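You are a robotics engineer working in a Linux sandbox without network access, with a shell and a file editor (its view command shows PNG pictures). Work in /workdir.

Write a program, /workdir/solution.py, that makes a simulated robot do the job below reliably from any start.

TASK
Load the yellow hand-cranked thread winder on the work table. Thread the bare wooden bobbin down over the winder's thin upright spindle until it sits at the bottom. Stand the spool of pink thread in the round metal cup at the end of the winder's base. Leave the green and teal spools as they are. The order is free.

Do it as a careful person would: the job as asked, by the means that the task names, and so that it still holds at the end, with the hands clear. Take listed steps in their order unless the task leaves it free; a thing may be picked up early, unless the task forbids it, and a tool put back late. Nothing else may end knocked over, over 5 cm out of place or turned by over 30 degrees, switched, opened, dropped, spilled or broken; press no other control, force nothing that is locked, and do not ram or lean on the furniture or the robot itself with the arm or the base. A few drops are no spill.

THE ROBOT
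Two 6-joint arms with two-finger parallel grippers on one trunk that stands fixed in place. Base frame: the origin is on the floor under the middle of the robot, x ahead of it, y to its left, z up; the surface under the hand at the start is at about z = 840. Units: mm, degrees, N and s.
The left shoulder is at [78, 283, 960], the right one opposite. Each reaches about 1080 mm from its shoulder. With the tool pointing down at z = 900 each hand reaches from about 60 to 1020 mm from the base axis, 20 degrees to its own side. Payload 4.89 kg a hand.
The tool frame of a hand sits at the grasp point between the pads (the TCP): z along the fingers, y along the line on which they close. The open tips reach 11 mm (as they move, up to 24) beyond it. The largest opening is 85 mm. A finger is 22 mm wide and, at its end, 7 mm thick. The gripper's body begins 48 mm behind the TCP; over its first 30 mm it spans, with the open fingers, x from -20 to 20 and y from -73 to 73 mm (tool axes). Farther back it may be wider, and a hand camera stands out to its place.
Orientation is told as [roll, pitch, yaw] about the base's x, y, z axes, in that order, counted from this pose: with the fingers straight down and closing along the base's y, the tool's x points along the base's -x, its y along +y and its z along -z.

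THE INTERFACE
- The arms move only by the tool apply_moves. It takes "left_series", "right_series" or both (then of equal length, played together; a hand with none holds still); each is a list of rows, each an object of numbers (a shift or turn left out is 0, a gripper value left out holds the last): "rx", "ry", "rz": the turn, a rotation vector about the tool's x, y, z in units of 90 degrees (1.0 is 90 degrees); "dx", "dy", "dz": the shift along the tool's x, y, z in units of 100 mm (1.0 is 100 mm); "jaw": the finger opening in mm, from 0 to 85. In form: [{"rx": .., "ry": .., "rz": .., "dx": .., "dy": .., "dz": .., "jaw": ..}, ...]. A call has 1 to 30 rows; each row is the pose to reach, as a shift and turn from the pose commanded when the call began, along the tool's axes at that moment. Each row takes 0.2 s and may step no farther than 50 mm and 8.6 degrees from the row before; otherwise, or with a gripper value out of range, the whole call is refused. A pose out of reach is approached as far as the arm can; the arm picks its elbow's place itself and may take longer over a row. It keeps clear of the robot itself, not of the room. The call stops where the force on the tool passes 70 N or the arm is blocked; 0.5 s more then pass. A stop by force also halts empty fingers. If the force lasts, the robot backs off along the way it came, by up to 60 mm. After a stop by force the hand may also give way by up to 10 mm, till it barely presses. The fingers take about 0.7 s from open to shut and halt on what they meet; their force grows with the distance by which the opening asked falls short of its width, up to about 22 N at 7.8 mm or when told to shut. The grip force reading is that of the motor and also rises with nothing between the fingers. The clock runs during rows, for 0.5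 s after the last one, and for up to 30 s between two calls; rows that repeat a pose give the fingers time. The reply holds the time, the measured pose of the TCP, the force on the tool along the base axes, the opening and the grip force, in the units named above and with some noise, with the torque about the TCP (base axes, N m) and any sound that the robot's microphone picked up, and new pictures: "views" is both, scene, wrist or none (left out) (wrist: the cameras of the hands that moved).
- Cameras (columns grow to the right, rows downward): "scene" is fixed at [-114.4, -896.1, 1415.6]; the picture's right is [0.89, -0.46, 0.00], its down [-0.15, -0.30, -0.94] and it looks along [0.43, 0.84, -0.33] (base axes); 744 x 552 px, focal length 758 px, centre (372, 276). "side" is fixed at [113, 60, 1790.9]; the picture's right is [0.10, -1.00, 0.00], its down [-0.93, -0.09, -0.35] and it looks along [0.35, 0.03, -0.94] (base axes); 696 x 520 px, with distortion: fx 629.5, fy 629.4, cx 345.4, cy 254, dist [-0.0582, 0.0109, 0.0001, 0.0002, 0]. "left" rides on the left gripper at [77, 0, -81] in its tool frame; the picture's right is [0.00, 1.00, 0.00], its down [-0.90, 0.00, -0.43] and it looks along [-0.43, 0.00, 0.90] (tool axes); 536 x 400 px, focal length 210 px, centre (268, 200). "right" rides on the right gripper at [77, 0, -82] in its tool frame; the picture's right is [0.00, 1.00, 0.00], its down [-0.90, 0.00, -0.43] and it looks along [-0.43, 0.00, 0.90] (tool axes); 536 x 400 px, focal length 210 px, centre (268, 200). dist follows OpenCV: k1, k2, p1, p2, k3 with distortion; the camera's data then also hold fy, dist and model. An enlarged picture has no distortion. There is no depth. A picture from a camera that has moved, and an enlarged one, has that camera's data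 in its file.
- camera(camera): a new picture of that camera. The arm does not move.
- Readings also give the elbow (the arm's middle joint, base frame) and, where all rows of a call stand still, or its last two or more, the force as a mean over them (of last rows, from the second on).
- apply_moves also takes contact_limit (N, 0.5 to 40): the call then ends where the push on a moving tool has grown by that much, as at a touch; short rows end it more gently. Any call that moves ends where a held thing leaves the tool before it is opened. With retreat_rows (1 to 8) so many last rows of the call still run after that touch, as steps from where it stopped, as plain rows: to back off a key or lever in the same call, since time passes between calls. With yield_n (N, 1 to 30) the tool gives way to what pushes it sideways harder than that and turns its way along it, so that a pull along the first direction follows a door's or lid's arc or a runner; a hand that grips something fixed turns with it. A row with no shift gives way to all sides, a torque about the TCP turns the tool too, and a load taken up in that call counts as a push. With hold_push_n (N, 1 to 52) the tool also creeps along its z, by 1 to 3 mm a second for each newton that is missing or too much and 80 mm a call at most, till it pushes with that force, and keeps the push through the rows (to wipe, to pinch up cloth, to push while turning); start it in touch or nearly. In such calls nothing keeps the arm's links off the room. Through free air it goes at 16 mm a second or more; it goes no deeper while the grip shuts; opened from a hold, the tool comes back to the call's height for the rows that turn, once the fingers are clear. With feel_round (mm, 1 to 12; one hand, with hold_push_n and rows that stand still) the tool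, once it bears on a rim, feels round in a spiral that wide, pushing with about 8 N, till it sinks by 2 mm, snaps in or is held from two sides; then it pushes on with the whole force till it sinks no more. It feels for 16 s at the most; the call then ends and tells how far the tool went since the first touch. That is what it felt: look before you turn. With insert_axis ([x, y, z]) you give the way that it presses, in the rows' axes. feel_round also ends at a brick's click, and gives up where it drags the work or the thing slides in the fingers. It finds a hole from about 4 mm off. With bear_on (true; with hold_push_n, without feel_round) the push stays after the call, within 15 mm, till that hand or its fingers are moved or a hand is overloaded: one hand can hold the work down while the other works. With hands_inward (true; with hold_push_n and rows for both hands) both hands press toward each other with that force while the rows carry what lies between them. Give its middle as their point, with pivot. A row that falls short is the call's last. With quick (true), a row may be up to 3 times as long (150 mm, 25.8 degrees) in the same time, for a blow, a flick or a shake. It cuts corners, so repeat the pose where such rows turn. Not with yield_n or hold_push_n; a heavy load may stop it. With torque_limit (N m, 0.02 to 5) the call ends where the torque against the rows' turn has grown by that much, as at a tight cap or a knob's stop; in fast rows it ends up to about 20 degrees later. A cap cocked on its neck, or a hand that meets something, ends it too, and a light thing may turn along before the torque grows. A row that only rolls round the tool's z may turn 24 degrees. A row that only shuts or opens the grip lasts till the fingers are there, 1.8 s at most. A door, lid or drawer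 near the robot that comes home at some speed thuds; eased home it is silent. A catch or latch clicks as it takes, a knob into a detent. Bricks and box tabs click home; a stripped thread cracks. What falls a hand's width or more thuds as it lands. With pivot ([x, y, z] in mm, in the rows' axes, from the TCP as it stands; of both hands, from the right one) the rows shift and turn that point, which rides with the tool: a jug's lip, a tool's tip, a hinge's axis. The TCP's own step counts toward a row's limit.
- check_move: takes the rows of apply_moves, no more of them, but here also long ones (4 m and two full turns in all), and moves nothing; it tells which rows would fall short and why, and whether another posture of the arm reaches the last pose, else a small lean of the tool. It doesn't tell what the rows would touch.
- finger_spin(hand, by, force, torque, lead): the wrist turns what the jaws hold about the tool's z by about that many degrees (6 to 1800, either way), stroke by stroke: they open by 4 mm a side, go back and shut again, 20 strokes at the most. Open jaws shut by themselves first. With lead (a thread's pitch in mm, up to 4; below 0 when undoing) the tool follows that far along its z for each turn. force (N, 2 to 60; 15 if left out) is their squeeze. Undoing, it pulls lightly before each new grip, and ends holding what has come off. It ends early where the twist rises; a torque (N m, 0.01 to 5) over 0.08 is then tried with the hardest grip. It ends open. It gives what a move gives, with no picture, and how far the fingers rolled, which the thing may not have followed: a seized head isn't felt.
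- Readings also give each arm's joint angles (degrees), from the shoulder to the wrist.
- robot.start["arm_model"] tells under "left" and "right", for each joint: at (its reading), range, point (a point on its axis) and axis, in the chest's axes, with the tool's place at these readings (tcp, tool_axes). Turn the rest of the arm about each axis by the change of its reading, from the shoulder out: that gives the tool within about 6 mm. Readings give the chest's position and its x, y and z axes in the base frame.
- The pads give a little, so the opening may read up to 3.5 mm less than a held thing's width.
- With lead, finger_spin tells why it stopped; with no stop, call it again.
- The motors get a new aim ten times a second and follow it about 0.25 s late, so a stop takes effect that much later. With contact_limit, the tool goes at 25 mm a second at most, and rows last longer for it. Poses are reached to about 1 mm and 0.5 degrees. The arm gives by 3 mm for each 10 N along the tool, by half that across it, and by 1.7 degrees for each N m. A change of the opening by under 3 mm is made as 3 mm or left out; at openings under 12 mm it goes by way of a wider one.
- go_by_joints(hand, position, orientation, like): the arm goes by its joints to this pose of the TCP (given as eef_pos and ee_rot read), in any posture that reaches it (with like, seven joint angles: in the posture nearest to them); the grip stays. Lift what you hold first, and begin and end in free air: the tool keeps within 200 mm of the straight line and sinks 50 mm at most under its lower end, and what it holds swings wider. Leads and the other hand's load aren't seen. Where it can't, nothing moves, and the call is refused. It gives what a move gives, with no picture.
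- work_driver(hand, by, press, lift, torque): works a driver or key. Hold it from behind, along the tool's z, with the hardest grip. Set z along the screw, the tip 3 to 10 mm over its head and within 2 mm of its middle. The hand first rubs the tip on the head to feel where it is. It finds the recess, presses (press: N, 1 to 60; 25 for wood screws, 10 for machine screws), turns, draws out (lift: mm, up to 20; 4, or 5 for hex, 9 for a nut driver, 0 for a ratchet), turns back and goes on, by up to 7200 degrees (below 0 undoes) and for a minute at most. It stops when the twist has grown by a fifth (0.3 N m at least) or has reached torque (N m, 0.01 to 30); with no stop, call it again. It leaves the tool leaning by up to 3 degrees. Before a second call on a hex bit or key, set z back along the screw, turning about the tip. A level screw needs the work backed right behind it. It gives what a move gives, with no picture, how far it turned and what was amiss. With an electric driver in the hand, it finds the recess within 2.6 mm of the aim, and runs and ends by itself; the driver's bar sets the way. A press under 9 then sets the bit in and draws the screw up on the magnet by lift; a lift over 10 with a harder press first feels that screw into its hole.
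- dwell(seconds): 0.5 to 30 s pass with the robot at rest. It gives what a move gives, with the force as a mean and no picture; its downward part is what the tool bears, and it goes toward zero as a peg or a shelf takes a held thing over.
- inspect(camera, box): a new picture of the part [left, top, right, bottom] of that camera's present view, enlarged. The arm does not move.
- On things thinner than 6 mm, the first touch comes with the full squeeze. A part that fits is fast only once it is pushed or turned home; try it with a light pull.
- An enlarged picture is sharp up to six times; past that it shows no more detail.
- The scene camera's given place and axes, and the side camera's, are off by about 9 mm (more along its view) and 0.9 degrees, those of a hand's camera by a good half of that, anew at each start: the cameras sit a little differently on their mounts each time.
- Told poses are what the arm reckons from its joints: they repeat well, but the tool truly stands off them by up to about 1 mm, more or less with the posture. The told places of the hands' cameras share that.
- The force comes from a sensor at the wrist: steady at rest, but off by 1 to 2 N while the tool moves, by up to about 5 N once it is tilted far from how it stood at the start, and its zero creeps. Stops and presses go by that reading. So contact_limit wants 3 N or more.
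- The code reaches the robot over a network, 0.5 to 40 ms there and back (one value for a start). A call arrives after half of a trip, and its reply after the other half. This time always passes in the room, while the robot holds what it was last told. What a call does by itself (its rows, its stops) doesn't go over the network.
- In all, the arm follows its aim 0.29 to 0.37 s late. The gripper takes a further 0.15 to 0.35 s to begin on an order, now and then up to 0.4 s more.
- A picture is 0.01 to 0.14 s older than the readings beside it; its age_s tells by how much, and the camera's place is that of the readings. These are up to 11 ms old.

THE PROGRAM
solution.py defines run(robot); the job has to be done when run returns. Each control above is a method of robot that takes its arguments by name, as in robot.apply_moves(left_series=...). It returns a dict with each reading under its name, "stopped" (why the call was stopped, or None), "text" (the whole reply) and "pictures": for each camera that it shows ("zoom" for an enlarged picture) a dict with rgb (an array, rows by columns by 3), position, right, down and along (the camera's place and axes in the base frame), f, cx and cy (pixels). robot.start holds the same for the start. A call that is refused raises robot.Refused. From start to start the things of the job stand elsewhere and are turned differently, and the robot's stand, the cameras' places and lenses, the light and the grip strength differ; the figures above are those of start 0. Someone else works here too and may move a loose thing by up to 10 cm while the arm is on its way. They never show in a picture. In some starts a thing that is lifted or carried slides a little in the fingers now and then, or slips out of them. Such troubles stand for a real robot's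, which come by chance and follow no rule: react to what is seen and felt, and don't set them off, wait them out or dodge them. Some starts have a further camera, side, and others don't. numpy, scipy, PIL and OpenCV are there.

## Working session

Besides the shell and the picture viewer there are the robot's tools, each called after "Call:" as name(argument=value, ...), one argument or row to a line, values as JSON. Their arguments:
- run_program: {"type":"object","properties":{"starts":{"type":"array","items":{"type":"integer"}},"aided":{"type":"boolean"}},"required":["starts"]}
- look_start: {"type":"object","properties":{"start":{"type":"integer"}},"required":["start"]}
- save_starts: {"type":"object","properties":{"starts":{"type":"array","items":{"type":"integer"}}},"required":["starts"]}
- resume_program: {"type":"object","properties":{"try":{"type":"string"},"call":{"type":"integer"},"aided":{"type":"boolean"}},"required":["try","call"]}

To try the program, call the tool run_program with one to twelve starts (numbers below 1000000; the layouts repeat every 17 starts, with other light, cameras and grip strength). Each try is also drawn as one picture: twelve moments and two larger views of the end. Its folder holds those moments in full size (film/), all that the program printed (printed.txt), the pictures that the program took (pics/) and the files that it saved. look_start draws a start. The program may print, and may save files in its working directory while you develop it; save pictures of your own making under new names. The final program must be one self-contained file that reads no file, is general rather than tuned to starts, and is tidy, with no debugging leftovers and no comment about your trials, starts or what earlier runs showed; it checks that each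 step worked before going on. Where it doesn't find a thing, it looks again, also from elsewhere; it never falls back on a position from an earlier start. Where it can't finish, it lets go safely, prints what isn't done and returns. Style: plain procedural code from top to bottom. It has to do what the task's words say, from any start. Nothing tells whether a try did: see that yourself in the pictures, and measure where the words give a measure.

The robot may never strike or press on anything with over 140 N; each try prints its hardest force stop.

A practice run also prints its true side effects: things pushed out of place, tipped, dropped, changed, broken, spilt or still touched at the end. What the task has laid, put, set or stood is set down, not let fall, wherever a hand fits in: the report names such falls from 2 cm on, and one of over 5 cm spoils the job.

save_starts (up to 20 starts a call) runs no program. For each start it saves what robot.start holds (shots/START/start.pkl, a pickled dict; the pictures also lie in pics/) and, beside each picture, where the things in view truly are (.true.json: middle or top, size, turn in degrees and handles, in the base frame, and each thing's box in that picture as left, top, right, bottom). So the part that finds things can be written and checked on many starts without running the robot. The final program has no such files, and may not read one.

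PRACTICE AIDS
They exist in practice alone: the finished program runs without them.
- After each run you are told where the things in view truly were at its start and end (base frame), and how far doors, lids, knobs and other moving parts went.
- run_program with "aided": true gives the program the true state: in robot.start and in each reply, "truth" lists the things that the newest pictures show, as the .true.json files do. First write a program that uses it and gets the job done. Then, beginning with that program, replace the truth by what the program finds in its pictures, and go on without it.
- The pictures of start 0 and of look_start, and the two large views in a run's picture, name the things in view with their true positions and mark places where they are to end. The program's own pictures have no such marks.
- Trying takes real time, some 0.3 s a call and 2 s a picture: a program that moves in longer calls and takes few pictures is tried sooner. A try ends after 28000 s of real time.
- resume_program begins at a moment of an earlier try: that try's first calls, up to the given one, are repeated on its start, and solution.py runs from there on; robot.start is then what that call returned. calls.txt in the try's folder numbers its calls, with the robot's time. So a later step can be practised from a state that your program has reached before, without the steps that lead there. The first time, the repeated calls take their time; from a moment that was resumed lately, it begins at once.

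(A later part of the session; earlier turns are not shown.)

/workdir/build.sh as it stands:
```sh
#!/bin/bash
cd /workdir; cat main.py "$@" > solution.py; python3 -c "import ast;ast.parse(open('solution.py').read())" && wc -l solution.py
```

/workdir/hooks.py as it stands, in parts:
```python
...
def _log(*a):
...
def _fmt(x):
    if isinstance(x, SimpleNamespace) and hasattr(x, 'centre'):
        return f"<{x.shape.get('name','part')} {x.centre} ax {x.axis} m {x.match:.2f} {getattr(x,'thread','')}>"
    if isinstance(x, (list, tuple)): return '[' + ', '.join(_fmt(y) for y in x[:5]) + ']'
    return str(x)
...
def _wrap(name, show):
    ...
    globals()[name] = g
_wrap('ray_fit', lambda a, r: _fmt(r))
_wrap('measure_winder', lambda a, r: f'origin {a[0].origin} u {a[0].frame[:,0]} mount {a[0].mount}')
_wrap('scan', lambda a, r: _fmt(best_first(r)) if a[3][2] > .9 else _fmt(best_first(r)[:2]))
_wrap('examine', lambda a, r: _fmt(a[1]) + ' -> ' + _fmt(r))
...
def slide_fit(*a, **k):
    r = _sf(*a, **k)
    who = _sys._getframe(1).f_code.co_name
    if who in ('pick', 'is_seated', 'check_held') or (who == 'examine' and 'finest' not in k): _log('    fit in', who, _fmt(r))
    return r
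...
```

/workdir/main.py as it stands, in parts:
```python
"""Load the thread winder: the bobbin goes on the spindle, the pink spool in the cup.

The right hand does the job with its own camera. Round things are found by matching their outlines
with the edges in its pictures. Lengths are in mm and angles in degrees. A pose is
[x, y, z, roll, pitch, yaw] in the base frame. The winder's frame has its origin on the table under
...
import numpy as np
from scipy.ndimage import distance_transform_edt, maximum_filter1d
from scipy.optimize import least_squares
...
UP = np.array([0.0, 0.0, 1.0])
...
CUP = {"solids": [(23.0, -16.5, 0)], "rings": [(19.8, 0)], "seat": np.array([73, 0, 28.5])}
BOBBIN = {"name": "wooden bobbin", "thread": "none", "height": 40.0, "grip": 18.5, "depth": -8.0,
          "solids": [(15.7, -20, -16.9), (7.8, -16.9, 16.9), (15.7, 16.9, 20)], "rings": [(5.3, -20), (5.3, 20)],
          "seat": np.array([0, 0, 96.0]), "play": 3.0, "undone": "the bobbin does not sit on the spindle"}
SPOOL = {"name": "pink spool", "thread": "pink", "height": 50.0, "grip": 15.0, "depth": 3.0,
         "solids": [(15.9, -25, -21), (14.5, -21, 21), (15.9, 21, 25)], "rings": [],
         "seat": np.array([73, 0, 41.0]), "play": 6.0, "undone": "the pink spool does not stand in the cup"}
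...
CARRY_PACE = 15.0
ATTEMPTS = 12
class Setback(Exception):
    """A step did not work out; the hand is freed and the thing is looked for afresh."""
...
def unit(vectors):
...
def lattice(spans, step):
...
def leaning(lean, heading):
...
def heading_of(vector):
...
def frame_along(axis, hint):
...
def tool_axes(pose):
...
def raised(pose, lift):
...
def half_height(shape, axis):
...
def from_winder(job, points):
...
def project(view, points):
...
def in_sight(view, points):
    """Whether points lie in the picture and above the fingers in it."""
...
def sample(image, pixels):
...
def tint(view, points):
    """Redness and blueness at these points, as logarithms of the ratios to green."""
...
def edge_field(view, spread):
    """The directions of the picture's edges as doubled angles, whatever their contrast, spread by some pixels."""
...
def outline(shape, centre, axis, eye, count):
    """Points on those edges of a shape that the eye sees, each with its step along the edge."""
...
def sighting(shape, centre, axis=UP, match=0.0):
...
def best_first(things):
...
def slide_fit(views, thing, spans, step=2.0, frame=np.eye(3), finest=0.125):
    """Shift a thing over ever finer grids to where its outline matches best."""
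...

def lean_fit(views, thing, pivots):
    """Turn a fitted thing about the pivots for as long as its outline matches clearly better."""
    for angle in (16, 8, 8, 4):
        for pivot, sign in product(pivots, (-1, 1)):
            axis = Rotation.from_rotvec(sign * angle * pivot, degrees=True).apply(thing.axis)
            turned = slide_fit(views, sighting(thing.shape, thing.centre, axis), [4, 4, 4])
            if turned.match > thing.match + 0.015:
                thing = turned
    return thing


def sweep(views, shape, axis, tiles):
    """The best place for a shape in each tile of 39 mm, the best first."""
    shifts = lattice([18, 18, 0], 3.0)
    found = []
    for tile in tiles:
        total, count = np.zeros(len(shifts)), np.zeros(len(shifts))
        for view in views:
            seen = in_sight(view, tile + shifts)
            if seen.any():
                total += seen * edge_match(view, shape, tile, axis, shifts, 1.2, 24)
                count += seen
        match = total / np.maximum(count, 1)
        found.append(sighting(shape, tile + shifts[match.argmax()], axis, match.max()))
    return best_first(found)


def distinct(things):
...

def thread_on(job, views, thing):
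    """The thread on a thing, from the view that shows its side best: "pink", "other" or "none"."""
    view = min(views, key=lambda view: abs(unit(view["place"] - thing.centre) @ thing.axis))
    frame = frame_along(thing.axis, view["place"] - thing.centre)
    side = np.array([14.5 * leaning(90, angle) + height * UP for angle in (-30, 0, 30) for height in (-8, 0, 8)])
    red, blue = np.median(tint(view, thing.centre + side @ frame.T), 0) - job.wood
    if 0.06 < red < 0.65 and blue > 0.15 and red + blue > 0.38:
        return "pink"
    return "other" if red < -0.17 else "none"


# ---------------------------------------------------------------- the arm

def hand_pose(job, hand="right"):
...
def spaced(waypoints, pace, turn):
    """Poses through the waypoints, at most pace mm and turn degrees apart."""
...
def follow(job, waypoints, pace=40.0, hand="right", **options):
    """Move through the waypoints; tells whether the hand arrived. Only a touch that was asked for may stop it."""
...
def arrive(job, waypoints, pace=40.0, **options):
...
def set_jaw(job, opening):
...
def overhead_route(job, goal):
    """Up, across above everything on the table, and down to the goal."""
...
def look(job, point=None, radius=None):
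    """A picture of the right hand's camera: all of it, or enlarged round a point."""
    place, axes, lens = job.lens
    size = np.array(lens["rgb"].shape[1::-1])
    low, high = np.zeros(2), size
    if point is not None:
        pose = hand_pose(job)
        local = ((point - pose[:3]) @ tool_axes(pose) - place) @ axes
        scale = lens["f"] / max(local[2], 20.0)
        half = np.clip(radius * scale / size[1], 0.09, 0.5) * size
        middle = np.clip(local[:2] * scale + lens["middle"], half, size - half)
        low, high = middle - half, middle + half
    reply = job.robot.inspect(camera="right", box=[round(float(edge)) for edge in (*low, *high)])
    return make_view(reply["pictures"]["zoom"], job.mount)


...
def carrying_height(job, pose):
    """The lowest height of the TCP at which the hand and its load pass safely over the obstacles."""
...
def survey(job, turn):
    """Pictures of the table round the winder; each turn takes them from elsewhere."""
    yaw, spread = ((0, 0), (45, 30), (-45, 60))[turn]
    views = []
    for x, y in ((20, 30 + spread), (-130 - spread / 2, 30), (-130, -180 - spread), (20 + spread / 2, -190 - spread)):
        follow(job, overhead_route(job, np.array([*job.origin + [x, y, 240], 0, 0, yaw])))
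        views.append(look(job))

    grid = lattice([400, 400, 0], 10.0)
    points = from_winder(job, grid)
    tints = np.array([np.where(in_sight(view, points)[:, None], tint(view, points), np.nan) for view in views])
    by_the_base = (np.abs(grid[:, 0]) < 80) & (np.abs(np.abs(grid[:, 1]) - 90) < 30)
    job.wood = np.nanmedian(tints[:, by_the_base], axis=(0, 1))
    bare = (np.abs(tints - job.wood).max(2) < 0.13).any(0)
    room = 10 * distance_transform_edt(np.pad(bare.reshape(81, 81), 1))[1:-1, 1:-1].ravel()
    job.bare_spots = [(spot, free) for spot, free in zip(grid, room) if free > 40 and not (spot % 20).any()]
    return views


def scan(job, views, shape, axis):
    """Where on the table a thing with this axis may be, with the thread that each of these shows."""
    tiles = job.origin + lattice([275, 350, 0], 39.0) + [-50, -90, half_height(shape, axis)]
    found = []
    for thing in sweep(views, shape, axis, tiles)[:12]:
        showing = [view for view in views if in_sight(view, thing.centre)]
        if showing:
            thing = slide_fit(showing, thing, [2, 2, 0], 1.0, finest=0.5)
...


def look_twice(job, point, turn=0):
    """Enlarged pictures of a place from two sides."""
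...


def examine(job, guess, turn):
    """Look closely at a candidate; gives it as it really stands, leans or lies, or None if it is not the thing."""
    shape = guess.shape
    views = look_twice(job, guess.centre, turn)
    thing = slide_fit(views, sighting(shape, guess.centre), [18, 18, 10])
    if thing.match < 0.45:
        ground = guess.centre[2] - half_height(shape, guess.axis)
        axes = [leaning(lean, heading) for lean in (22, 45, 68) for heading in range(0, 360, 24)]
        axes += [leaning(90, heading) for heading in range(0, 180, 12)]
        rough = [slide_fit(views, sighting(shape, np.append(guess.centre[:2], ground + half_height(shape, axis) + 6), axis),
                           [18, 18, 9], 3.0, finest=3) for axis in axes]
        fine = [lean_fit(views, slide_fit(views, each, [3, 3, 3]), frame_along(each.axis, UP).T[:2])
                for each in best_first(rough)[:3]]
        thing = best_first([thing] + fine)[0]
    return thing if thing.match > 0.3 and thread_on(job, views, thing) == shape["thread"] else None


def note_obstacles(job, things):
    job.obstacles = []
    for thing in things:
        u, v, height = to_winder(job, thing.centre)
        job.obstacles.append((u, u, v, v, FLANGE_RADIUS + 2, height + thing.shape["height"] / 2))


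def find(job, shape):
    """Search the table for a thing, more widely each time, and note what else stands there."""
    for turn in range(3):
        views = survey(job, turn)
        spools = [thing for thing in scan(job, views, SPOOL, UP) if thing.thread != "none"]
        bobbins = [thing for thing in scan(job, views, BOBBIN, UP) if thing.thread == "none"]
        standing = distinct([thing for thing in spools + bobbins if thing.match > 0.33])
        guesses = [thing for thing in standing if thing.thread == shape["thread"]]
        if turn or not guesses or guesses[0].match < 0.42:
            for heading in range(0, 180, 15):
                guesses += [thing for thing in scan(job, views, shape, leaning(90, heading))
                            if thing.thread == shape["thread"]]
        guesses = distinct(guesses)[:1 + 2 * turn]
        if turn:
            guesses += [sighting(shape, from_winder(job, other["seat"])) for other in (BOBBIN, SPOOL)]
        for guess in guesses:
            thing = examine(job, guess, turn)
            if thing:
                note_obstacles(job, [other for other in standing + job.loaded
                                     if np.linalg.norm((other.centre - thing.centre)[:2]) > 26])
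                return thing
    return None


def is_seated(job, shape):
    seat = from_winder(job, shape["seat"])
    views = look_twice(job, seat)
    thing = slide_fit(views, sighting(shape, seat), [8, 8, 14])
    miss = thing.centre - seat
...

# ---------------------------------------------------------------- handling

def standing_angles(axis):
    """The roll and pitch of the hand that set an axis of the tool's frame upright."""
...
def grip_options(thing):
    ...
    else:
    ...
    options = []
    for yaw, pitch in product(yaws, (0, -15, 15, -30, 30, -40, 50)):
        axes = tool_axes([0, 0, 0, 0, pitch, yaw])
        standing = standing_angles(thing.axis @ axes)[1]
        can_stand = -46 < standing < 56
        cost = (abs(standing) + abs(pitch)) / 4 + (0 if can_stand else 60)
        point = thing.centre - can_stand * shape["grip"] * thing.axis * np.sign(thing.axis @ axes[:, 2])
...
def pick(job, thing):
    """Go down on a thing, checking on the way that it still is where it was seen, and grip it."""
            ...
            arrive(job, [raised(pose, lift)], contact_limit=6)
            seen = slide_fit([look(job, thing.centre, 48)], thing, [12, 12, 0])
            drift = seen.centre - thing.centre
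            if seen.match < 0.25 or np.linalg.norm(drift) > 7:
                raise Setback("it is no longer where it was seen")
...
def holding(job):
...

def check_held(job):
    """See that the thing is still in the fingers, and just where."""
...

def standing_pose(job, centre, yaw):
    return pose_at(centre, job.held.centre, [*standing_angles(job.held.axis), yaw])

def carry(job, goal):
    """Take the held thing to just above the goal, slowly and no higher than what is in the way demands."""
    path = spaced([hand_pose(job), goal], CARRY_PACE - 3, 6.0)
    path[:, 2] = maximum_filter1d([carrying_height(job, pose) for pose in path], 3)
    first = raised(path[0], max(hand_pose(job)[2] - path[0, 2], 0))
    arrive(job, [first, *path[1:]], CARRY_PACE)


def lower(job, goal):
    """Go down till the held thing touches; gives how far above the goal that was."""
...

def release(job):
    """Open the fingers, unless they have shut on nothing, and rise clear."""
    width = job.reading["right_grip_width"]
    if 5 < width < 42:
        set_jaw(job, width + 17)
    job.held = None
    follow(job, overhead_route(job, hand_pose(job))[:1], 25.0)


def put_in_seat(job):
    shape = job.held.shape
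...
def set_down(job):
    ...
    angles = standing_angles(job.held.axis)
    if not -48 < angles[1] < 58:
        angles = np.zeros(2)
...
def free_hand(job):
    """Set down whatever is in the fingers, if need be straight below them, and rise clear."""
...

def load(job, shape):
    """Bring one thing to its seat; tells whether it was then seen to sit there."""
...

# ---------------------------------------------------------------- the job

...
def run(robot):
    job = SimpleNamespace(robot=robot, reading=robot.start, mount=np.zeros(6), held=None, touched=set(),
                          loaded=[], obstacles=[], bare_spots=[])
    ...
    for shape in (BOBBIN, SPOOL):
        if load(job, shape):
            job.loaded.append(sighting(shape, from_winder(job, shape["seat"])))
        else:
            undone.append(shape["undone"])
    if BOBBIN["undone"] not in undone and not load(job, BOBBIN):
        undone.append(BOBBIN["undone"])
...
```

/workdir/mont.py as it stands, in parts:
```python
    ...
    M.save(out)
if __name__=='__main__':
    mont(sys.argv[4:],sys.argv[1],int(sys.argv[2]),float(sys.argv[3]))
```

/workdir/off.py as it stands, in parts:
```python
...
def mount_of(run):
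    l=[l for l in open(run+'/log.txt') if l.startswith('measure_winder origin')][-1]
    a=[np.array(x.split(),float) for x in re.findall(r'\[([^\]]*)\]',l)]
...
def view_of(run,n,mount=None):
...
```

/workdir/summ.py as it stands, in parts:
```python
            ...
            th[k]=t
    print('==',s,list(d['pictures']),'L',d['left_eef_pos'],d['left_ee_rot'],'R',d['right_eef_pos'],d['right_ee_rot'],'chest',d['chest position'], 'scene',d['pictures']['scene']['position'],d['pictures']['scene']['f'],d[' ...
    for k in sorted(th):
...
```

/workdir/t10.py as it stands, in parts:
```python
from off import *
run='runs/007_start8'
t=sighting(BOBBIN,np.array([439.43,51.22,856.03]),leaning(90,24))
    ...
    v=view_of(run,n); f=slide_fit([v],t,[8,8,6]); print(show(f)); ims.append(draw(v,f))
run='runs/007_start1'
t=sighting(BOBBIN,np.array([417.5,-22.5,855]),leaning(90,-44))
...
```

View /workdir/v/a.png

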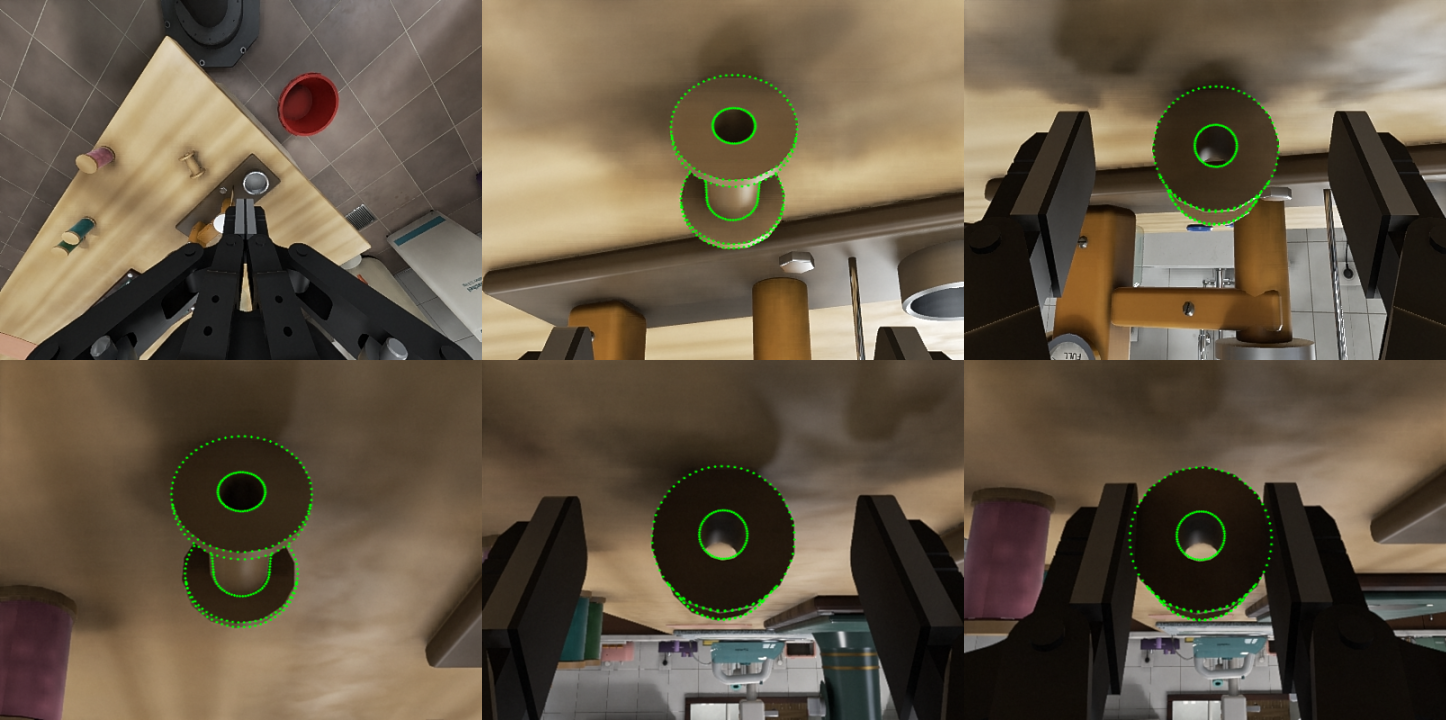

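```bash
cd /workdir && cat > t11.py <<'E'
from off import *
import main,sys,time
def surveys(run):
    L=open(run+'/log.txt').read().split('\n'); out=[]; pics=[]
    for i,l in enumerate(L):
        m=re.match(r'\s+#\d+ pic (\d+) ?(.*)',l)
        if m: pics.append((int(m[1]),eval(m[2]) if m[2] else []))
        if l.startswith('scan') and not L[i-1].startswith('scan'): out.append(([p[0] for p in pics[-4:]],{t[0]:t for p in pics[-4:] for t in p[1]}))
    return out
def edge_match2(view, shape, centre, axis, shifts, blur, count):
    points, steps = outline(shape, centre, axis, view["place"], count)
    du, dv = (project(view, points + steps / 2) - project(view, points - steps / 2)).T
    length = np.hypot(du, dv) + 1e-6
    d = np.column_stack([dv * dv - du * du, -2 * du * dv]) / length[:, None]**2
    w = length*np.maximum(1 - d @ np.linalg.solve(d.T*length@d, length@d),0)
    scale = view["f"] / max((centre - view["place"]) @ view["axes"][:, 2], 1.0)
    field = sample(edge_field(view, min(blur * scale, 12)), project(view, points + shifts[:, None]))
    return (field * d*(w/w.sum())[:,None]).sum((1, 2))
if __name__=='__main__':
  for name,em in (('old',main.edge_match),('bal',edge_match2)):
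    main.edge_match=em
    for run,idx in (('runs/007_start8',(2,3,4)),('runs/007_start1',(1,))):
        job=mount_of(run); S=surveys(run)
        for k in idx:
            pics,T=S[k]; V=[view_of(run,n,job.mount) for n in pics]; c=np.array(T['wooden'][1])
            job.wood=np.median(tint(V[1],from_winder(job,lattice([80,20,0],10)+[0,100,0])),0)
            F=[]
            for h in range(0,180,15): F+=scan(job,V,BOBBIN,leaning(90,h))
            F=distinct(F)
            def desc(t):
                vs=[v for v in V if in_sight(v,t.centre)]
                tt=np.median([np.median(tint(v,t.centre+np.outer([-8,0,8],t.axis)),0) for v in vs],0)-job.wood if vs else 0
                return f"{'*' if np.linalg.norm(t.centre-c)<12 else ''}{t.match:.2f}/{len(vs)}{tt}"
            print(name,run[-1],k,*[desc(t) for t in F[:7]])
E
python3 t11.py
```

```text
old 8 2 0.45/00 *0.30/4[ 0.03 -0.03] 0.27/2[-0.12  0.3 ] 0.27/2[-0.08  0.19] 0.24/2[-0.07  0.23] 0.24/1[-0.1   0.29] 0.23/2[ 0.05 -0.18]
old 8 3 0.42/00 0.42/00 0.40/1[-0.03  0.22] 0.34/1[-0.03  0.2 ] 0.32/1[-0.13  0.26] 0.32/1[0.21 0.05] 0.31/1[-0.03  0.22]
old 8 4 0.51/00 0.42/00 0.40/1[0.   0.17] 0.33/1[-0.02  0.21] 0.32/1[-0.01  0.19] 0.29/1[-0.   -0.02] 0.29/00
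old 1 1 *0.43/4[ 0.01 -0.  ] 0.32/1[-0.02 -0.  ] 0.28/2[-0.01  0.  ] 0.28/1[-0.02  0.1 ] 0.27/1[-0.01 -0.01] 0.24/2[-0.08  0.14] 0.23/2[ 0.06 -0.16]
bal 8 2 0.37/2[-0.06  0.26] 0.34/00 0.31/00 0.31/1[-0.03  0.2 ] *0.28/4[ 0.03 -0.03] 0.27/1[-0.05  0.26] 0.25/2[-0.06  0.2 ]
bal 8 3 0.51/1[-0.03  0.22] 0.38/1[-0.02  0.21] 0.37/1[-0.04  0.2 ] 0.36/1[-0.03  0.21] 0.33/00 0.32/1[-0.06  0.25] 0.31/1[-0.19  0.33]
bal 8 4 0.44/1[0.   0.17] 0.37/00 0.32/1[-0.02  0.19] 0.32/1[-0.14  0.28] 0.31/1[0.02 0.02] 0.31/1[0.01 0.16] 0.30/1[-0.2   0.16]
bal 1 1 *0.45/4[ 0.01 -0.  ] 0.27/1[-0.08  0.22] 0.27/2[-0.07  0.25] 0.27/1[-0.02 -0.  ] 0.26/1[-0.02  0.1 ] 0.26/1[-0.09  0.23] 0.25/1[-0.01 -0.02]
```

```bash
cd /workdir && python3 - <<'E'
s=open('main.py').read()
def rep(a,b,n=1):
    global s
    assert s.count(a)==n,(a,s.count(a))
    s=s.replace(a,b)
def block(start,end,new):
    global s
    i=s.index(start); j=s.index(end,i)
    s=s[:i]+new+s[j:]
rep('"thread": "none"','"colour": "wood"'); rep('"thread": "pink"','"colour": "pink"')
block('def lean_fit','def sweep','''def lean_fit(views, thing, pivots):
    """Turn a fitted thing about the pivots, if its outline then matches clearly better."""
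    best = thing
    for angle in (16, 8, 8, 4, 2):
        for pivot, sign in product(pivots, (-1, 1)):
            axis = Rotation.from_rotvec(sign * angle * pivot, degrees=True).apply(best.axis)
            turned = slide_fit(views, sighting(best.shape, best.centre, axis), [4, 4, 4])
            best = best_first([best, turned])[0]
    return best if best.match > thing.match + 0.08 else thing


''')
rep('match = total / np.maximum(count, 1)','match = total / (count + 0.3)')
rep('''"""The best place for a shape in each tile of 39 mm, the best first."""''','''"""The best place for a shape in each tile of 39 mm, the best first; more views count for more."""''')
block('def thread_on','# ---------------------------------------------------------------- the arm','''def colour_of(job, views, thing):
    """The colour of a thing's waist, from the view that shows it best: "pink", "green" (or teal), "wood" or None."""
    view = min(views, key=lambda view: abs(unit(view["place"] - thing.centre) @ thing.axis))
    frame = frame_along(thing.axis, view["place"] - thing.centre)
    radius = thing.shape["solids"][1][0]
    waist = np.array([radius * leaning(90, angle) + height * UP for angle in (-30, 0, 30) for height in (-8, 0, 8)])
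    red, blue = np.median(tint(view, thing.centre + waist @ frame.T), 0) - job.wood
    if 0.06 < red < 0.65 and blue > 0.15 and red + blue > 0.38:
        return "pink"
    if red < -0.17:
        return "green"
    return "wood" if -0.1 < red < 0.3 and blue < 0.13 else None


''')
rep('''"""A picture of the right hand's camera: all of it, or enlarged round a point."""''','''"""A picture of the right hand's camera: of the field beyond the fingers, or enlarged round a point."""''')
rep('low, high = np.zeros(2), size\n','low, high = size * [1 / 6, 0], size * [5 / 6, 2 / 3]\n')
rep('''    views = []
    for x, y in ((20, 30 + spread)''','''    set_jaw(job, 85)
    views = []
    for x, y in ((20, 30 + spread)''')
block('def scan','def look_twice','''def scan(job, views, shape, axis, colours):
    """The likeliest places on the table for a thing with this axis and one of these colours."""
    tiles = job.origin + lattice([275, 350, 0], 39.0) + [-50, -90, half_height(shape, axis)]
    found = []
    for thing in sweep(views, shape, axis, tiles)[:40]:
        showing = [view for view in views if in_sight(view, thing.centre)]
        if len(found) < 8 and showing and colour_of(job, showing, thing) in colours:
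            thing = slide_fit(showing, thing, [2, 2, 0], 1.0, finest=0.5)
            thing.match *= len(showing) / (len(showing) + 0.3)
            thing.colour = colour_of(job, showing, thing)
            found.append(thing)
    return found


''')
block('def examine','def note_obstacles','''def examine(job, guess, turn):
    """Look closely at a candidate; gives it as it really stands, leans or lies, or None if it is not the thing."""
    shape = guess.shape
    views = look_twice(job, guess.centre, turn)
    ground = guess.centre[2] - half_height(shape, guess.axis)
    upright = [UP]
    lying = [leaning(90, heading) for heading in range(0, 180, 10)]
    aslant = [leaning(lean, heading) for lean in (22, 45, 68) for heading in range(0, 360, 24)]
    fits = []
    for axes in (upright, lying, aslant):
        rough = [slide_fit(views, sighting(shape, np.append(guess.centre[:2], ground + half_height(shape, axis) + 6), axis),
                           [18, 18, 12], 3.0, finest=1.5) for axis in axes]
        for thing in best_first(rough)[:2]:
            if axes is lying:
                thing = best_first([slide_fit(views, sighting(shape, thing.centre, leaning(90, heading_of(thing.axis) + turn)),
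                                              [2, 2, 2], 1.0) for turn in range(-6, 7, 2)])[0]
            fits.append(lean_fit(views, slide_fit(views, thing, [2, 2, 2], 1.0), frame_along(thing.axis, UP).T[:2]))
        if best_first(fits)[0].match > 0.5:
            break
    thing = best_first(fits)[0]
    return thing if thing.match > 0.4 and colour_of(job, views, thing) == shape["colour"] else None


''')
block('def find(job','# ---------------------------------------------------------------- handling','''def find(job, shape):
    """Search the table for a thing, more widely each time, and note what else stands there."""
    for turn in range(3):
        views = survey(job, turn)
        standing = scan(job, views, SPOOL, UP, ("pink", "green")) + scan(job, views, BOBBIN, UP, ("wood",))
        standing = distinct([thing for thing in standing if thing.match > 0.28])
        guesses = [thing for thing in standing if thing.colour == shape["colour"]]
        if turn or not guesses or guesses[0].match < 0.42:
            for heading in range(0, 180, 12):
                guesses += scan(job, views, shape, leaning(90, heading), (shape["colour"],))
        guesses = distinct(guesses)[:1 + 2 * turn]
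        if turn:
            guesses += [sighting(shape, from_winder(job, other["seat"])) for other in (BOBBIN, SPOOL)]
        for guess in guesses:
            thing = examine(job, guess, turn)
            if thing:
                note_obstacles(job, [other for other in standing + job.loaded
                                     if np.linalg.norm((other.centre - thing.centre)[:2]) > 26])
                return thing
    return None


def is_seated(job, thing):
    miss = thing.centre - from_winder(job, thing.shape["seat"])
    return abs(thing.axis[2]) > 0.99 and np.linalg.norm(miss[:2]) < thing.shape["play"] and abs(miss[2]) < 2.5


''')
rep('(0, -15, 15, -30, 30, -40, 50)','(0, -15, 15, -30, 30, 40, 50, -40)')
rep('can_stand = -46 < standing < 56','can_stand = abs(standing) < 54')
rep('cost = (abs(standing) + abs(pitch)) / 4 + (0 if can_stand else 60)','cost = (abs(standing) + abs(pitch)) / 4 + (3 if pitch < -30 else 0) + (0 if can_stand else 60)')
rep('thing, [12, 12, 0])','thing, [12, 12, 4])')
rep('''            drift = seen.centre - thing.centre
            if seen.match < 0.25 or''','''            drift = (seen.centre - thing.centre) * [1, 1, 0]
            if seen.match < 0.3 or''')
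block('def carry(job','def lower','''def carry(job, goal):
    """Take the held thing slowly up and across to above the goal, no higher than what is in the way demands."""
    path = spaced([hand_pose(job), goal], 10.0, 6.0)
    heights = [carrying_height(job, pose) for pose in path]
    across = [raised(pose, max(heights) - pose[2]) for pose in (path[0], goal)]
    arrive(job, across + [raised(goal, heights[-1] - goal[2])], CARRY_PACE)


''')
rep('from scipy.ndimage import distance_transform_edt, maximum_filter1d','from scipy.ndimage import distance_transform_edt')
block('def release','def put_in_seat','''def release(job):
    """Open the fingers, unless they have shut on nothing, and rise clear."""
    if holding(job):
        job.left_at = held_thing(job)
        set_jaw(job, job.reading["right_grip_width"] + 17)
    job.held = None
    follow(job, overhead_route(job, hand_pose(job))[:1], 25.0)


''')
block('def check_held','def standing_pose','''def held_thing(job):
    """The held thing in the base frame."""
    pose = hand_pose(job)
    axes = tool_axes(pose)
    return sighting(job.held.shape, pose[:3] + axes @ job.held.centre, axes @ job.held.axis)


def note_held(job, thing):
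    pose = hand_pose(job)
    axes = tool_axes(pose)
    job.held = sighting(thing.shape, (thing.centre - pose[:3]) @ axes, thing.axis @ axes)


def check_held(job):
    """See that the thing is still in the fingers, and just where."""
    if not holding(job):
        raise Setback("it is not in the fingers")
    axes = tool_axes(hand_pose(job))
    thing = held_thing(job)
    views = [look(job, thing.centre, 48)]
    thing = lean_fit(views, slide_fit(views, thing, [12, 4, 20], frame=axes), [axes[:, 1]])
    if thing.match < 0.25:
        raise Setback("it cannot be made out in the fingers")
    note_held(job, thing)


''')
rep('''    pose = hand_pose(job)
    axes = tool_axes(pose)
    job.held = sighting(thing.shape, (thing.centre - pose[:3]) @ axes * [1, 0, 1], thing.axis @ axes)
    set_jaw(job, 0)
    carry(job, pose)
''','''    note_held(job, thing)
    set_jaw(job, 0)
    carry(job, pose)
''')
rep('if not -48 < angles[1] < 58:','if abs(angles[1]) > 57:')
block('def load(job','# ---------------------------------------------------------------- the job','''def load(job, shape, expected=None):
    """Bring one thing to its seat; gives it as it was then seen there, or None."""
    job.left_at = expected
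    for attempt in range(ATTEMPTS + 1):
        try:
            free_hand(job)
            guess, job.left_at = job.left_at, None
            thing = (guess and examine(job, guess, 0)) or find(job, shape)
            if thing is None:
                print(f"The {shape['name']} was not found.")
                return None
            if is_seated(job, thing):
                return thing
            if attempt < ATTEMPTS:
                pick(job, thing)
                put_in_seat(job)
        except (Setback, job.robot.Refused) as setback:
            print(f"The {shape['name']}: {setback}")
    return None


''')
rep('held=None, touched=set(),','held=None, left_at=None,')
rep('''        if load(job, shape):
            job.loaded.append(sighting(shape, from_winder(job, shape["seat"])))
''','''        thing = load(job, shape)
        if thing:
            job.loaded.append(thing)
''')
rep('not load(job, BOBBIN):','not load(job, BOBBIN, job.loaded[0]):')
open('main.py','w').write(s)

h=open('hooks.py').read()
h=h.replace("getattr(x,'thread','')","getattr(x,'colour','')").replace("_fmt(best_first(r)) if a[3][2] > .9 else _fmt(best_first(r)[:2])","_fmt(distinct(r)) if a[3][2] > .9 else _fmt(distinct(r)[:2])")
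h=h.replace("if who in ('pick', 'is_seated', 'check_held') or (who == 'examine' and 'finest' not in k)","if who in ('pick', 'check_held')")
h=h.replace("_wrap('ray_fit', lambda a, r: _fmt(r))","_wrap('ray_fit', lambda a, r: f'{r.match:.2f}')")
open('hooks.py','w').write(h)
E
cat > stress.py <<'E'

# ---- practice only: drop things on purpose
_rng = None
_drops = {'wooden bobbin': 2, 'pink spool': 1}
_pis = put_in_seat
def put_in_seat(job):
    global _rng
    if _rng is None: _rng = np.random.default_rng(int(abs(job.robot.start['left_eef_pos'][0]) * 10 + job.robot.start['pictures']['right']['rgb'].mean() * 100))
    name = job.held.shape['name']
    if _drops[name] > 0 and np.abs(standing_angles(job.held.axis)).max() < 20:
        _drops[name] -= 1
        place = np.array([_rng.uniform(-60, 20), _rng.uniform(65, 95), 60])
        goal = standing_pose(job, from_winder(job, place), _rng.uniform(-80, 10))
        carry(job, goal)
        goal[2] = job.origin[2] + _rng.uniform(80, 105); goal[4] = _rng.choice([-1, 1]) * _rng.uniform(25, 40)
        arrive(job, [goal], 15)
        set_jaw(job, 50); job.held = None
        _log('DROPPED')
        raise Setback('dropped on purpose')
    return _pis(job)
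E
./build.sh hooks.py stress.py
```

```text
913 solution.py
```

Call:
run_program(
  starts=[3,7,10,11],
  aided=true,
)

```text
start 3: the program ran to its end; ended at 458 s after 273 calls; force stops 0; side effects: none; picture: runs/008_start3/film.png
truly, at the start (base frame, mm): wooden bobbin middle [363.0, 83.0, 860.0], turned -143.0 degrees; winder spindle top [453.0, 113.0, 916.0], turned -45.0 degrees; thread spool middle [503.0, -91.0, 865.0], turned 112.0 degrees; winder spool cup top [401.0, 165.0, 855.0], turned -45.0 degrees; winder crank middle [547.0, 41.0, 950.0], turned to -0.0 degrees (shut 0.0, open 360.0); presser foot middle [811.0, -128.0, 1060.0], slid to 0.0 (shut 0.0, open 25.0); thread spool middle [512.0, -231.0, 865.0], turned 135.0 degrees; thread spool middle [551.0, -269.0, 865.0], turned 135.0 degrees; needle bar middle [796.0, -143.0, 955.0], slid to 0.0 (shut 0.0, open 22.0); winder spindle middle [453.0, 113.0, 914.0], turned to -0.0 degrees (shut 0.0, open 360.0); button jar lid middle [764.0, 113.0, 919.0], turned -55.0 degrees; spare button middle [665.0, 212.0, 842.0], turned 155.0 degrees; button jar middle [764.0, 113.0, 881.0], turned -55.0 degrees
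truly, at the end (base frame, mm): 
truly, parts that move: winder crank turns from 0 (shut) to 360 (open) degrees: -0 at the start, -0.1 to -0 on the way, -0.1 at the end; presser foot slides from 0 (shut) to 25 (open) mm: 0 at the start, 0 to 0 on the way, 0 at the end; needle bar slides from 0 (shut) to 22 (open) mm: 0 at the start, 0 to 0 on the way, 0 at the end; winder spindle turns from 0 (shut) to 360 (open) degrees: -0 at the start, -0.2 to -0 on the way, -0.2 at the end
The wooden bobbin: dropped on purpose
The wooden bobbin: it has to be stood up and taken anew
The wooden bobbin: dropped on purpose
The wooden bobbin: it has to be stood up and taken anew
The wooden bobbin: it has to be stood up and taken anew
The pink spool: dropped on purpose
The pink spool: it has to be stood up and taken anew
The winder is loaded.

start 7: the program ran to its end; ended at 413 s after 244 calls; force stops 0; side effects: none; picture: runs/008_start7/film.png
truly, at the start (base frame, mm): wooden bobbin middle [345.0, 150.0, 860.0], turned 8.0 degrees; winder spindle top [488.0, 148.0, 916.0], turned -45.0 degrees; thread spool middle [496.0, -45.0, 865.0], turned 124.0 degrees; winder spool cup top [436.0, 200.0, 855.0], turned -45.0 degrees; winder crank middle [582.0, 77.0, 950.0], turned to -0.0 degrees (shut 0.0, open 360.0); winder spindle middle [488.0, 148.0, 914.0], turned to -0.0 degrees (shut 0.0, open 360.0); thread spool middle [609.0, -134.0, 865.0], turned 135.0 degrees; thread spool middle [648.0, -173.0, 865.0], turned 135.0 degrees; presser foot middle [847.0, -92.0, 1060.0], slid to 0.0 (shut 0.0, open 25.0); needle bar middle [832.0, -107.0, 955.0], slid to 0.0 (shut 0.0, open 22.0); spare button middle [700.0, 247.0, 842.0], turned 155.0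 degrees
truly, at the end (base frame, mm): wooden bobbin middle [488.0, 149.0, 936.0], turned -158.0 degrees; winder spindle top [488.0, 148.0, 916.0], turned -45.0 degrees; thread spool middle [436.0, 201.0, 881.0], turned 135.0 degrees; winder spool cup top [436.0, 200.0, 855.0], turned -45.0 degrees; winder spindle middle [488.0, 148.0, 914.0], turned to -0.0 degrees (shut 0.0, open 360.0); winder crank middle [582.0, 77.0, 950.0], turned to -0.0 degrees (shut 0.0, open 360.0); spare button middle [700.0, 247.0, 842.0], turned 155.0 degrees; button jar lid middle [799.0, 148.0, 919.0], turned -55.0 degrees; spare button middle [757.0, 233.0, 842.0], turned 135.0 degrees; button jar middle [799.0, 148.0, 881.0], turned -55.0 degrees; thread spool middle [609.0, -134.0, 865.0], turned 135.0 degrees; thread spool middle [648.0, -173.0, 865.0], turned 135.0 degrees
truly, parts that move: winder crank turns from 0 (shut) to 360 (open) degrees: -0 at the start, -0 to -0 on the way, -0 at the end; winder spindle turns from 0 (shut) to 360 (open) degrees: -0 at the start, -0 to -0 on the way, -0 at the end; presser foot slides from 0 (shut) to 25 (open) mm: 0 at the start, 0 to 0 on the way, 0 at the end; needle bar slides from 0 (shut) to 22 (open) mm: 0 at the start, 0 to 0 on the way, 0 at the end; work table thread top drawer slides from 0 (shut) to 350 (open) mm: 0 at the start, 0 to 0 on the way, 0 at the end
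The wooden bobbin: dropped on purpose
The wooden bobbin: it has to be stood up and taken anew
The wooden bobbin: it is no longer where it was seen
The wooden bobbin: dropped on purpose
The wooden bobbin: it has to be stood up and taken anew
The pink spool: stopped in row 5 (right hand): the held thing left the tool; the commanded pose is now the measured one
The winder is loaded.

start 10: the program ran to its end; ended at 457 s after 269 calls; force stops 0; side effects: none; picture: runs/008_start10/film.png
truly, at the start (base frame, mm): wooden bobbin middle [374.0, 87.0, 860.0], turned 69.0 degrees; winder spindle top [488.0, 78.0, 916.0], turned -45.0 degrees; thread spool middle [494.0, -115.0, 865.0], turned -143.0 degrees; winder spool cup top [436.0, 129.0, 855.0], turned -45.0 degrees; winder crank middle [582.0, 6.0, 950.0], turned to -0.0 degrees (shut 0.0, open 360.0); winder spindle middle [488.0, 78.0, 914.0], turned to -0.0 degrees (shut 0.0, open 360.0); thread spool middle [598.0, -215.0, 865.0], turned 135.0 degrees; thread spool middle [637.0, -254.0, 865.0], turned 135.0 degrees; presser foot middle [847.0, -163.0, 1060.0], slid to 0.0 (shut 0.0, open 25.0)
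truly, at the end (base frame, mm): 
truly, parts that move: winder crank turns from 0 (shut) to 360 (open) degrees: -0 at the start, -0 to 0.5 on the way, 0.5 at the end; winder spindle turns from 0 (shut) to 360 (open) degrees: -0 at the start, -0 to 1.4 on the way, 1.4 at the end; presser foot slides from 0 (shut) to 25 (open) mm: 0 at the start, 0 to 0 on the way, 0 at the end; needle bar slides from 0 (shut) to 22 (open) mm: 0 at the start, 0 to 0 on the way, 0 at the end; work table thread top drawer slides from 0 (shut) to 350 (open) mm: 0 at the start, 0 to 0 on the way, 0 at the end
The wooden bobbin: dropped on purpose
The wooden bobbin: it has to be stood up and taken anew
The wooden bobbin: it has to be stood up and taken anew
The wooden bobbin: it has to be stood up and taken anew
The wooden bobbin: dropped on purpose
The wooden bobbin: it has to be stood up and taken anew
The pink spool: stopped in row 7 (right hand): the held thing left the tool; the commanded pose is now the measured one
The winder is loaded.

start 11: the program ran to its end; ended at 691 s after 400 calls; force stops 0; side effects: none; picture: runs/008_start11/film.png
truly, at the start (base frame, mm): wooden bobbin middle [301.0, -25.0, 860.0], turned -138.0 degrees; winder spindle top [488.0, 78.0, 916.0], turned -45.0 degrees; thread spool middle [406.0, -130.0, 865.0], turned -71.0 degrees; winder spool cup top [436.0, 129.0, 855.0], turned -45.0 degrees; winder crank middle [582.0, 6.0, 950.0], turned to -0.0 degrees (shut 0.0, open 360.0); thread spool middle [580.0, -233.0, 865.0], turned 135.0 degrees; presser foot middle [847.0, -163.0, 1060.0], slid to 0.0 (shut 0.0, open 25.0); thread spool middle [619.0, -272.0, 865.0], turned 135.0 degrees; winder spindle middle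 [488.0, 78.0, 914.0], turned to -0.0 degrees (shut 0.0, open 360.0); needle bar middle [832.0, -178.0, 955.0], slid to 0.0 (shut 0.0, open 22.0); spare button middle [700.0, 177.0, 842.0], turned 155.0 degrees; button jar lid middle [799.0, 78.0, 919.0], turned -55.0 degrees; spare button middle [757.0, 163.0, 842.0], turned 135.0 degrees
truly, at the end (base frame, mm): 
truly, parts that move: winder crank turns from 0 (shut) to 360 (open) degrees: -0 at the start, -0 to -0 on the way, 0 at the end; presser foot slides from 0 (shut) to 25 (open) mm: 0 at the start, 0 to 0 on the way, 0 at the end; winder spindle turns from 0 (shut) to 360 (open) degrees: -0 at the start, -0 to 0.1 on the way, 0.1 at the end; needle bar slides from 0 (shut) to 22 (open) mm: 0 at the start, 0 to 0 on the way, 0 at the end; work table thread top drawer slides from 0 (shut) to 350 (open) mm: 0 at the start, 0 to 0 on the way, 0 at the end
The wooden bobbin: dropped on purpose
The wooden bobbin: it has to be stood up and taken anew
The wooden bobbin: it has to be stood up and taken anew
The wooden bobbin: it has to be stood up and taken anew
The wooden bobbin: it has to be stood up and taken anew
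The wooden bobbin: it has to be stood up and taken anew
The wooden bobbin: it has to be stood up and taken anew
The wooden bobbin: it has to be stood up and taken anew
The wooden bobbin: dropped on purpose
The wooden bobbin: it has to be stood up and taken anew
The wooden bobbin: it has to be stood up and taken anew
The pink spool: dropped on purpose
The pink spool: it has to be stood up and taken anew
The winder is loaded.
```

```bash
cd /workdir; cat > story.py <<'E'
import sys,re
for d in sys.argv[1:]:
    print('==',d); last={}
    for l in open(d+'/log.txt'):
        l=l.rstrip()
        m=re.match(r'\s+#(\d+) pic (\d+) (.*)',l)
        if m:
            last.update({t[0]:t[1:] for t in eval(m[3] or '[]')}); pic=m[2]; call=m[1]; continue
        if re.match(r'examine|easiest|lower|.*SETBACK|DROPPED|\s+lean|is_seated True|  check',l) or 'heard' in l or 'sound' in l:
            if 'stood up' in l: continue
            if l.startswith('examine'):
                k='wooden' if 'bobbin' in l else 'thread'
                g=re.search(r'm ([\d.]+) \w*> ->',l)
                l=f"#{call} p{pic} exam g{g[1]} "+l.split('->')[1].split('(')[0]+' T'+str(last.get(k))
            l=re.sub(r'\(\d+\.\ds\)|wooden |pink |ax \[-?0\.\s+-?0\.\s+-?1\.\]','',l)
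            l=re.sub(r'(\d\d\.\d)\d',r'\1',l); l=re.sub(r'\.0([,\]\)])',r'\1',l)
            print(re.sub(r'\s+',' ',l)[:150])
    print('END',last)
E
python3 story.py runs/008_start11 runs/008_start10
```

```text
== runs/008_start11
#32 p15 exam g0.53 <bobbin [299.4 -25.1 860.1] m 0.62 > T([301, -25, 860], 0, -138)
easiest [299.4 -25.1 870.6 0. 0. -45. ] open 60 gap 7.7 
DROPPED
#59 p24 exam g0.32 <bobbin [402.7 13.3 853.6] ax [ 0.99 -0.1 0. ] m 0.65 > T([404, 13, 855], 90, -96)
easiest [402.7 13.3 868.6 0. 0. -6. ] open 60 gap 5.7 
easiest [386.8 7.93 870.0 0. 0. -45. ] open 49 gap 7.2 
lower 13.1 
#80 p30 exam g0.00 <bobbin [387. 7.77 853.8] ax [-0.69 0.72 0. ] m 0.67 > T([388, 7, 855], 90, -135)
easiest [387. 7.77 868.8 0. 0. -46. ] open 60 gap 6.0 
easiest [386.6 8.52 869.9 0. 0. -45. ] open 49 gap 7.1 
lower 13.3 
#101 p36 exam g0.00 <bobbin [387.3 8.61 854] ax [-0.69 0.72 0. ] m 0.67 > T([389, 8, 855], 90, -135)
easiest [387.3 8.61 869.0 0. 0. -46. ] open 60 gap 6.2 
easiest [387.4 7.65 871.6 0. 0. -45. ] open 49 gap 8.7 
lower 13.4 
#122 p42 exam g0.00 <bobbin [387.7 8.05 853.6] ax [-0.69 0.72 0. ] m 0.68 > T([389, 7, 855], 90, -135)
easiest [387.7 8.05 868.6 0. 0. -46. ] open 60 gap 5.8 
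easiest [386.9 8. 870.8 0. 0. -45. ] open 49 gap 8.0 
lower 13.4 
#143 p48 exam g0.00 <bobbin [387.5 7.66 853.5] ax [-0.69 0.72 0. ] m 0.65 > T([389, 7, 855], 90, -135)
easiest [387.5 7.66 868.5 0. 0. -46. ] open 60 gap 5.7 
easiest [386.9 8.51 869.7 0. 0. -45. ] open 49 gap 6.8 
lower 13.6 
#164 p54 exam g0.00 <bobbin [387.2 8.28 853.8] ax [-0.69 0.72 0. ] m 0.67 > T([389, 8, 855], 90, -135)
easiest [387.2 8.28 868.8 0. 0. -46. ] open 60 gap 6.0 
easiest [387.4 7.88 870.3 0. 0. -45. ] open 49 gap 7.4 
lower 13.4 
#185 p60 exam g0.00 <bobbin [386.8 7.67 854.1] ax [-0.69 0.72 0. ] m 0.65 > T([389, 7, 855], 90, -135)
easiest [367.3 27.9 865.6 0. -40. -46. ] open 60 gap 2.5 
easiest [ 370.3 10.4 889.6 -0.37 49.9 -105. ] open 49 gap 27.9 
lower 14.7 
#209 p66 exam g0.00 <bobbin [372.4 22.1 859.5] m 0.66 > T([374, 22, 860], 0, 97)
easiest [372.4 22.1 870.0 0. 0. -45. ] open 60 gap 7.1 
DROPPED
#236 p75 exam g0.44 <bobbin [421.8 -50.1 854.3] ax [0.07 1. 0. ] m 0.69 > T([423, -51, 855], 90, -4)
easiest [421.8 -50.1 869.3 0. 0. -94. ] open 60 gap 6.5 
easiest [430.1 -34.3 871. 0. 0. -45. ] open 49 gap 8.1 
lower 13.5 
#257 p81 exam g0.00 <bobbin [428.8 -33.9 854.2] ax [-0.69 0.72 0. ] m 0.66 > T([431, -35, 855], 90, 45)
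easiest [409.2 -13.7 865.7 0. -40. -46. ] open 60 gap 2.6 
easiest [ 412.6 -32.6 889.1 -0.11 50.2 -105. ] open 49 gap 24.8 
lower 15.3 
#272 p85 exam g0.00 <bobbin [415.1 -21.0 859.6] m 0.63 > T([416, -21, 876], 180, 7)
easiest [415.1 -21.0 870.1 0. 0. -45. ] open 60 gap 7.2 
lower -0.1 
#295 p92 exam g0.00 <bobbin [486.6 78.6 935.1] m 0.70 > T([488, 78, 970], 180, 8)
is_seated True 
#295 p92 exam g0.46 <spool [ 404.4 -129.3 864.7] m 0.57 > T([406, -130, 865], 0, -71)
easiest [ 404.4 -129.3 882.7 0. 0. -45. ] open 60 gap 19.8 
DROPPED
 lean <spool [450.4 -53.1 854.7] ax [-1. 0.03 0. ] m 0.64 >
#295 p92 exam g0.44 <spool [450.4 -53.1 854.7] ax [-1. 0.03 0. ] m 0.64 > T([406, -130, 865], 0, -71)
easiest [425.8 -52.2 866.2 0. -40. -2. ] open 60 gap 3.1 
 lean <spool [454.8 -53.4 869.3] ax [-1. 0.04 0.08] m 0.73 >
easiest [ 355.3 -32.2 892.3 0.04 45.8 -105. ] open 49 gap 30.0 
lower 13.5 
#295 p92 exam g0.00 <spool [356.3 -23.1 864.6] m 0.60 > T([406, -130, 865], 0, -71)
easiest [356.3 -23.1 882.6 0. 0. -45. ] open 60 gap 19.7 
lower -0.9 
#295 p92 exam g0.00 <spool [434.0 130.8 881.1] m 0.61 > T([406, -130, 865], 0, -71)
is_seated True 
#295 p92 exam g0.70 <bobbin [486.6 78.7 935.4 ] m 0.63 > T([488, 78, 970], 180, 8)
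is_seated True 
END {'wooden': ([488.0, 78.0, 970.0], 180, 8.0), 'thread': ([406.0, -130.0, 865.0], 0, -71.0)}
== runs/008_start10
#32 p15 exam g0.52 <bobbin [374.7 86.4 860] m 0.71 > T([374, 87, 860], 0, 69)
easiest [ 374.7 86.4 870.5 0. 0. -105. ] open 60 gap 7.1 
DROPPED
 lean <bobbin [447.6 -3.29 854.5] ax [-0.31 0.95 0. ] m 0.68 >
#59 p24 exam g0.45 <bobbin [447.6 -3.29 854.5] ax [-0.31 0.95 0. ] m 0.68 > T([447, -3, 855], 90, -161)
easiest [447.6 -3.29 869.5 0. 0. -72. ] open 60 gap 6.1 
easiest [417.5 -21.8 871.3 0. 0. -45. ] open 49 gap 7.9 
lower 13.3 
#80 p30 exam g0.00 <bobbin [418.4 -21.6 854.4] ax [-0.69 0.72 0. ] m 0.69 > T([418, -21, 855], 90, -135)
easiest [418.4 -21.6 869.4 0. 0. -46. ] open 60 gap 6.0 
easiest [417.6 -21.9 871.3 0. 0. -45. ] open 49 gap 8.0 
lower 13.7 
#101 p36 exam g0.00 <bobbin [417.7 -21.4 854.8] ax [-0.69 0.72 0. ] m 0.74 > T([417, -21, 855], 90, -136)
easiest [398.1 -1.18 866.3 0. -40. -46. ] open 60 gap 2.7 
easiest [ 400.7 -18.9 889.4 -0.1 50. -105. ] open 49 gap 27.3 
lower 14.5 
#116 p40 exam g0.00 <bobbin [404.6 -8.67 859.8] m 0.66 > T([404, -8, 878], 180, -172)
easiest [404.6 -8.67 870.3 0. 0. -45. ] open 60 gap 6.9 
DROPPED
 lean <bobbin [399.8 -72.1 854.7] ax [ 0.88 0.47 -0. ] m 0.69 >
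#152 p51 exam g0.35 <bobbin [399.8 -72.1 854.7] ax [0.88 0.47 0. ] m 0.69 > T([399, -72, 855], 90, 118)
easiest [375.0 -85.3 866.2 0. -40. 28. ] open 60 gap 2.6 
easiest [ 387.3 -90.0 890.2 -0.2 49.9 -105. ] open 49 gap 28.1 
lower 14.1 
#176 p57 exam g0.00 <bobbin [390.7 -78.5 859.8 ] m 0.65 > T([390, -78, 860], 180, -38)
easiest [390.7 -78.5 870.3 0. 0. -45. ] open 60 gap 6.9 
 lean <bobbin [490.2 76.0 969.6] ax [-0.05 0.05 1. ] m 0.47 >
lower -0.6 
#190 p62 exam g0.00 <bobbin [487.8 77.8 935.7] m 0.70 > T([489, 77, 970], 177, -22)
is_seated True 
#190 p62 exam g0.46 <spool [ 495.2 -115.6 864.6] m 0.60 > T([494, -115, 865], 0, -143)
easiest [ 495.2 -115.6 882.6 0. 0. -45. ] open 60 gap 19.2 
#190 p62 exam g0.56 <spool [409.2 46.0 865.2] m 0.65 > T([494, -115, 865], 0, -143)
easiest [409.2 46.0 883.2 0. 0. 0. ] open 60 gap 16.3 
lower -0.9 
#190 p62 exam g0.00 <spool [436.8 129.5 881.1] m 0.64 > T([494, -115, 865], 0, -143)
is_seated True 
#190 p62 exam g0.70 <bobbin [487.8 77.8 936.1] m 0.71 > T([489, 77, 970], 177, -22)
is_seated True 
END {'wooden': ([489.0, 77.0, 970.0], 177, -22.0), 'thread': ([494.0, -115.0, 865.0], 0, -143.0)}
```

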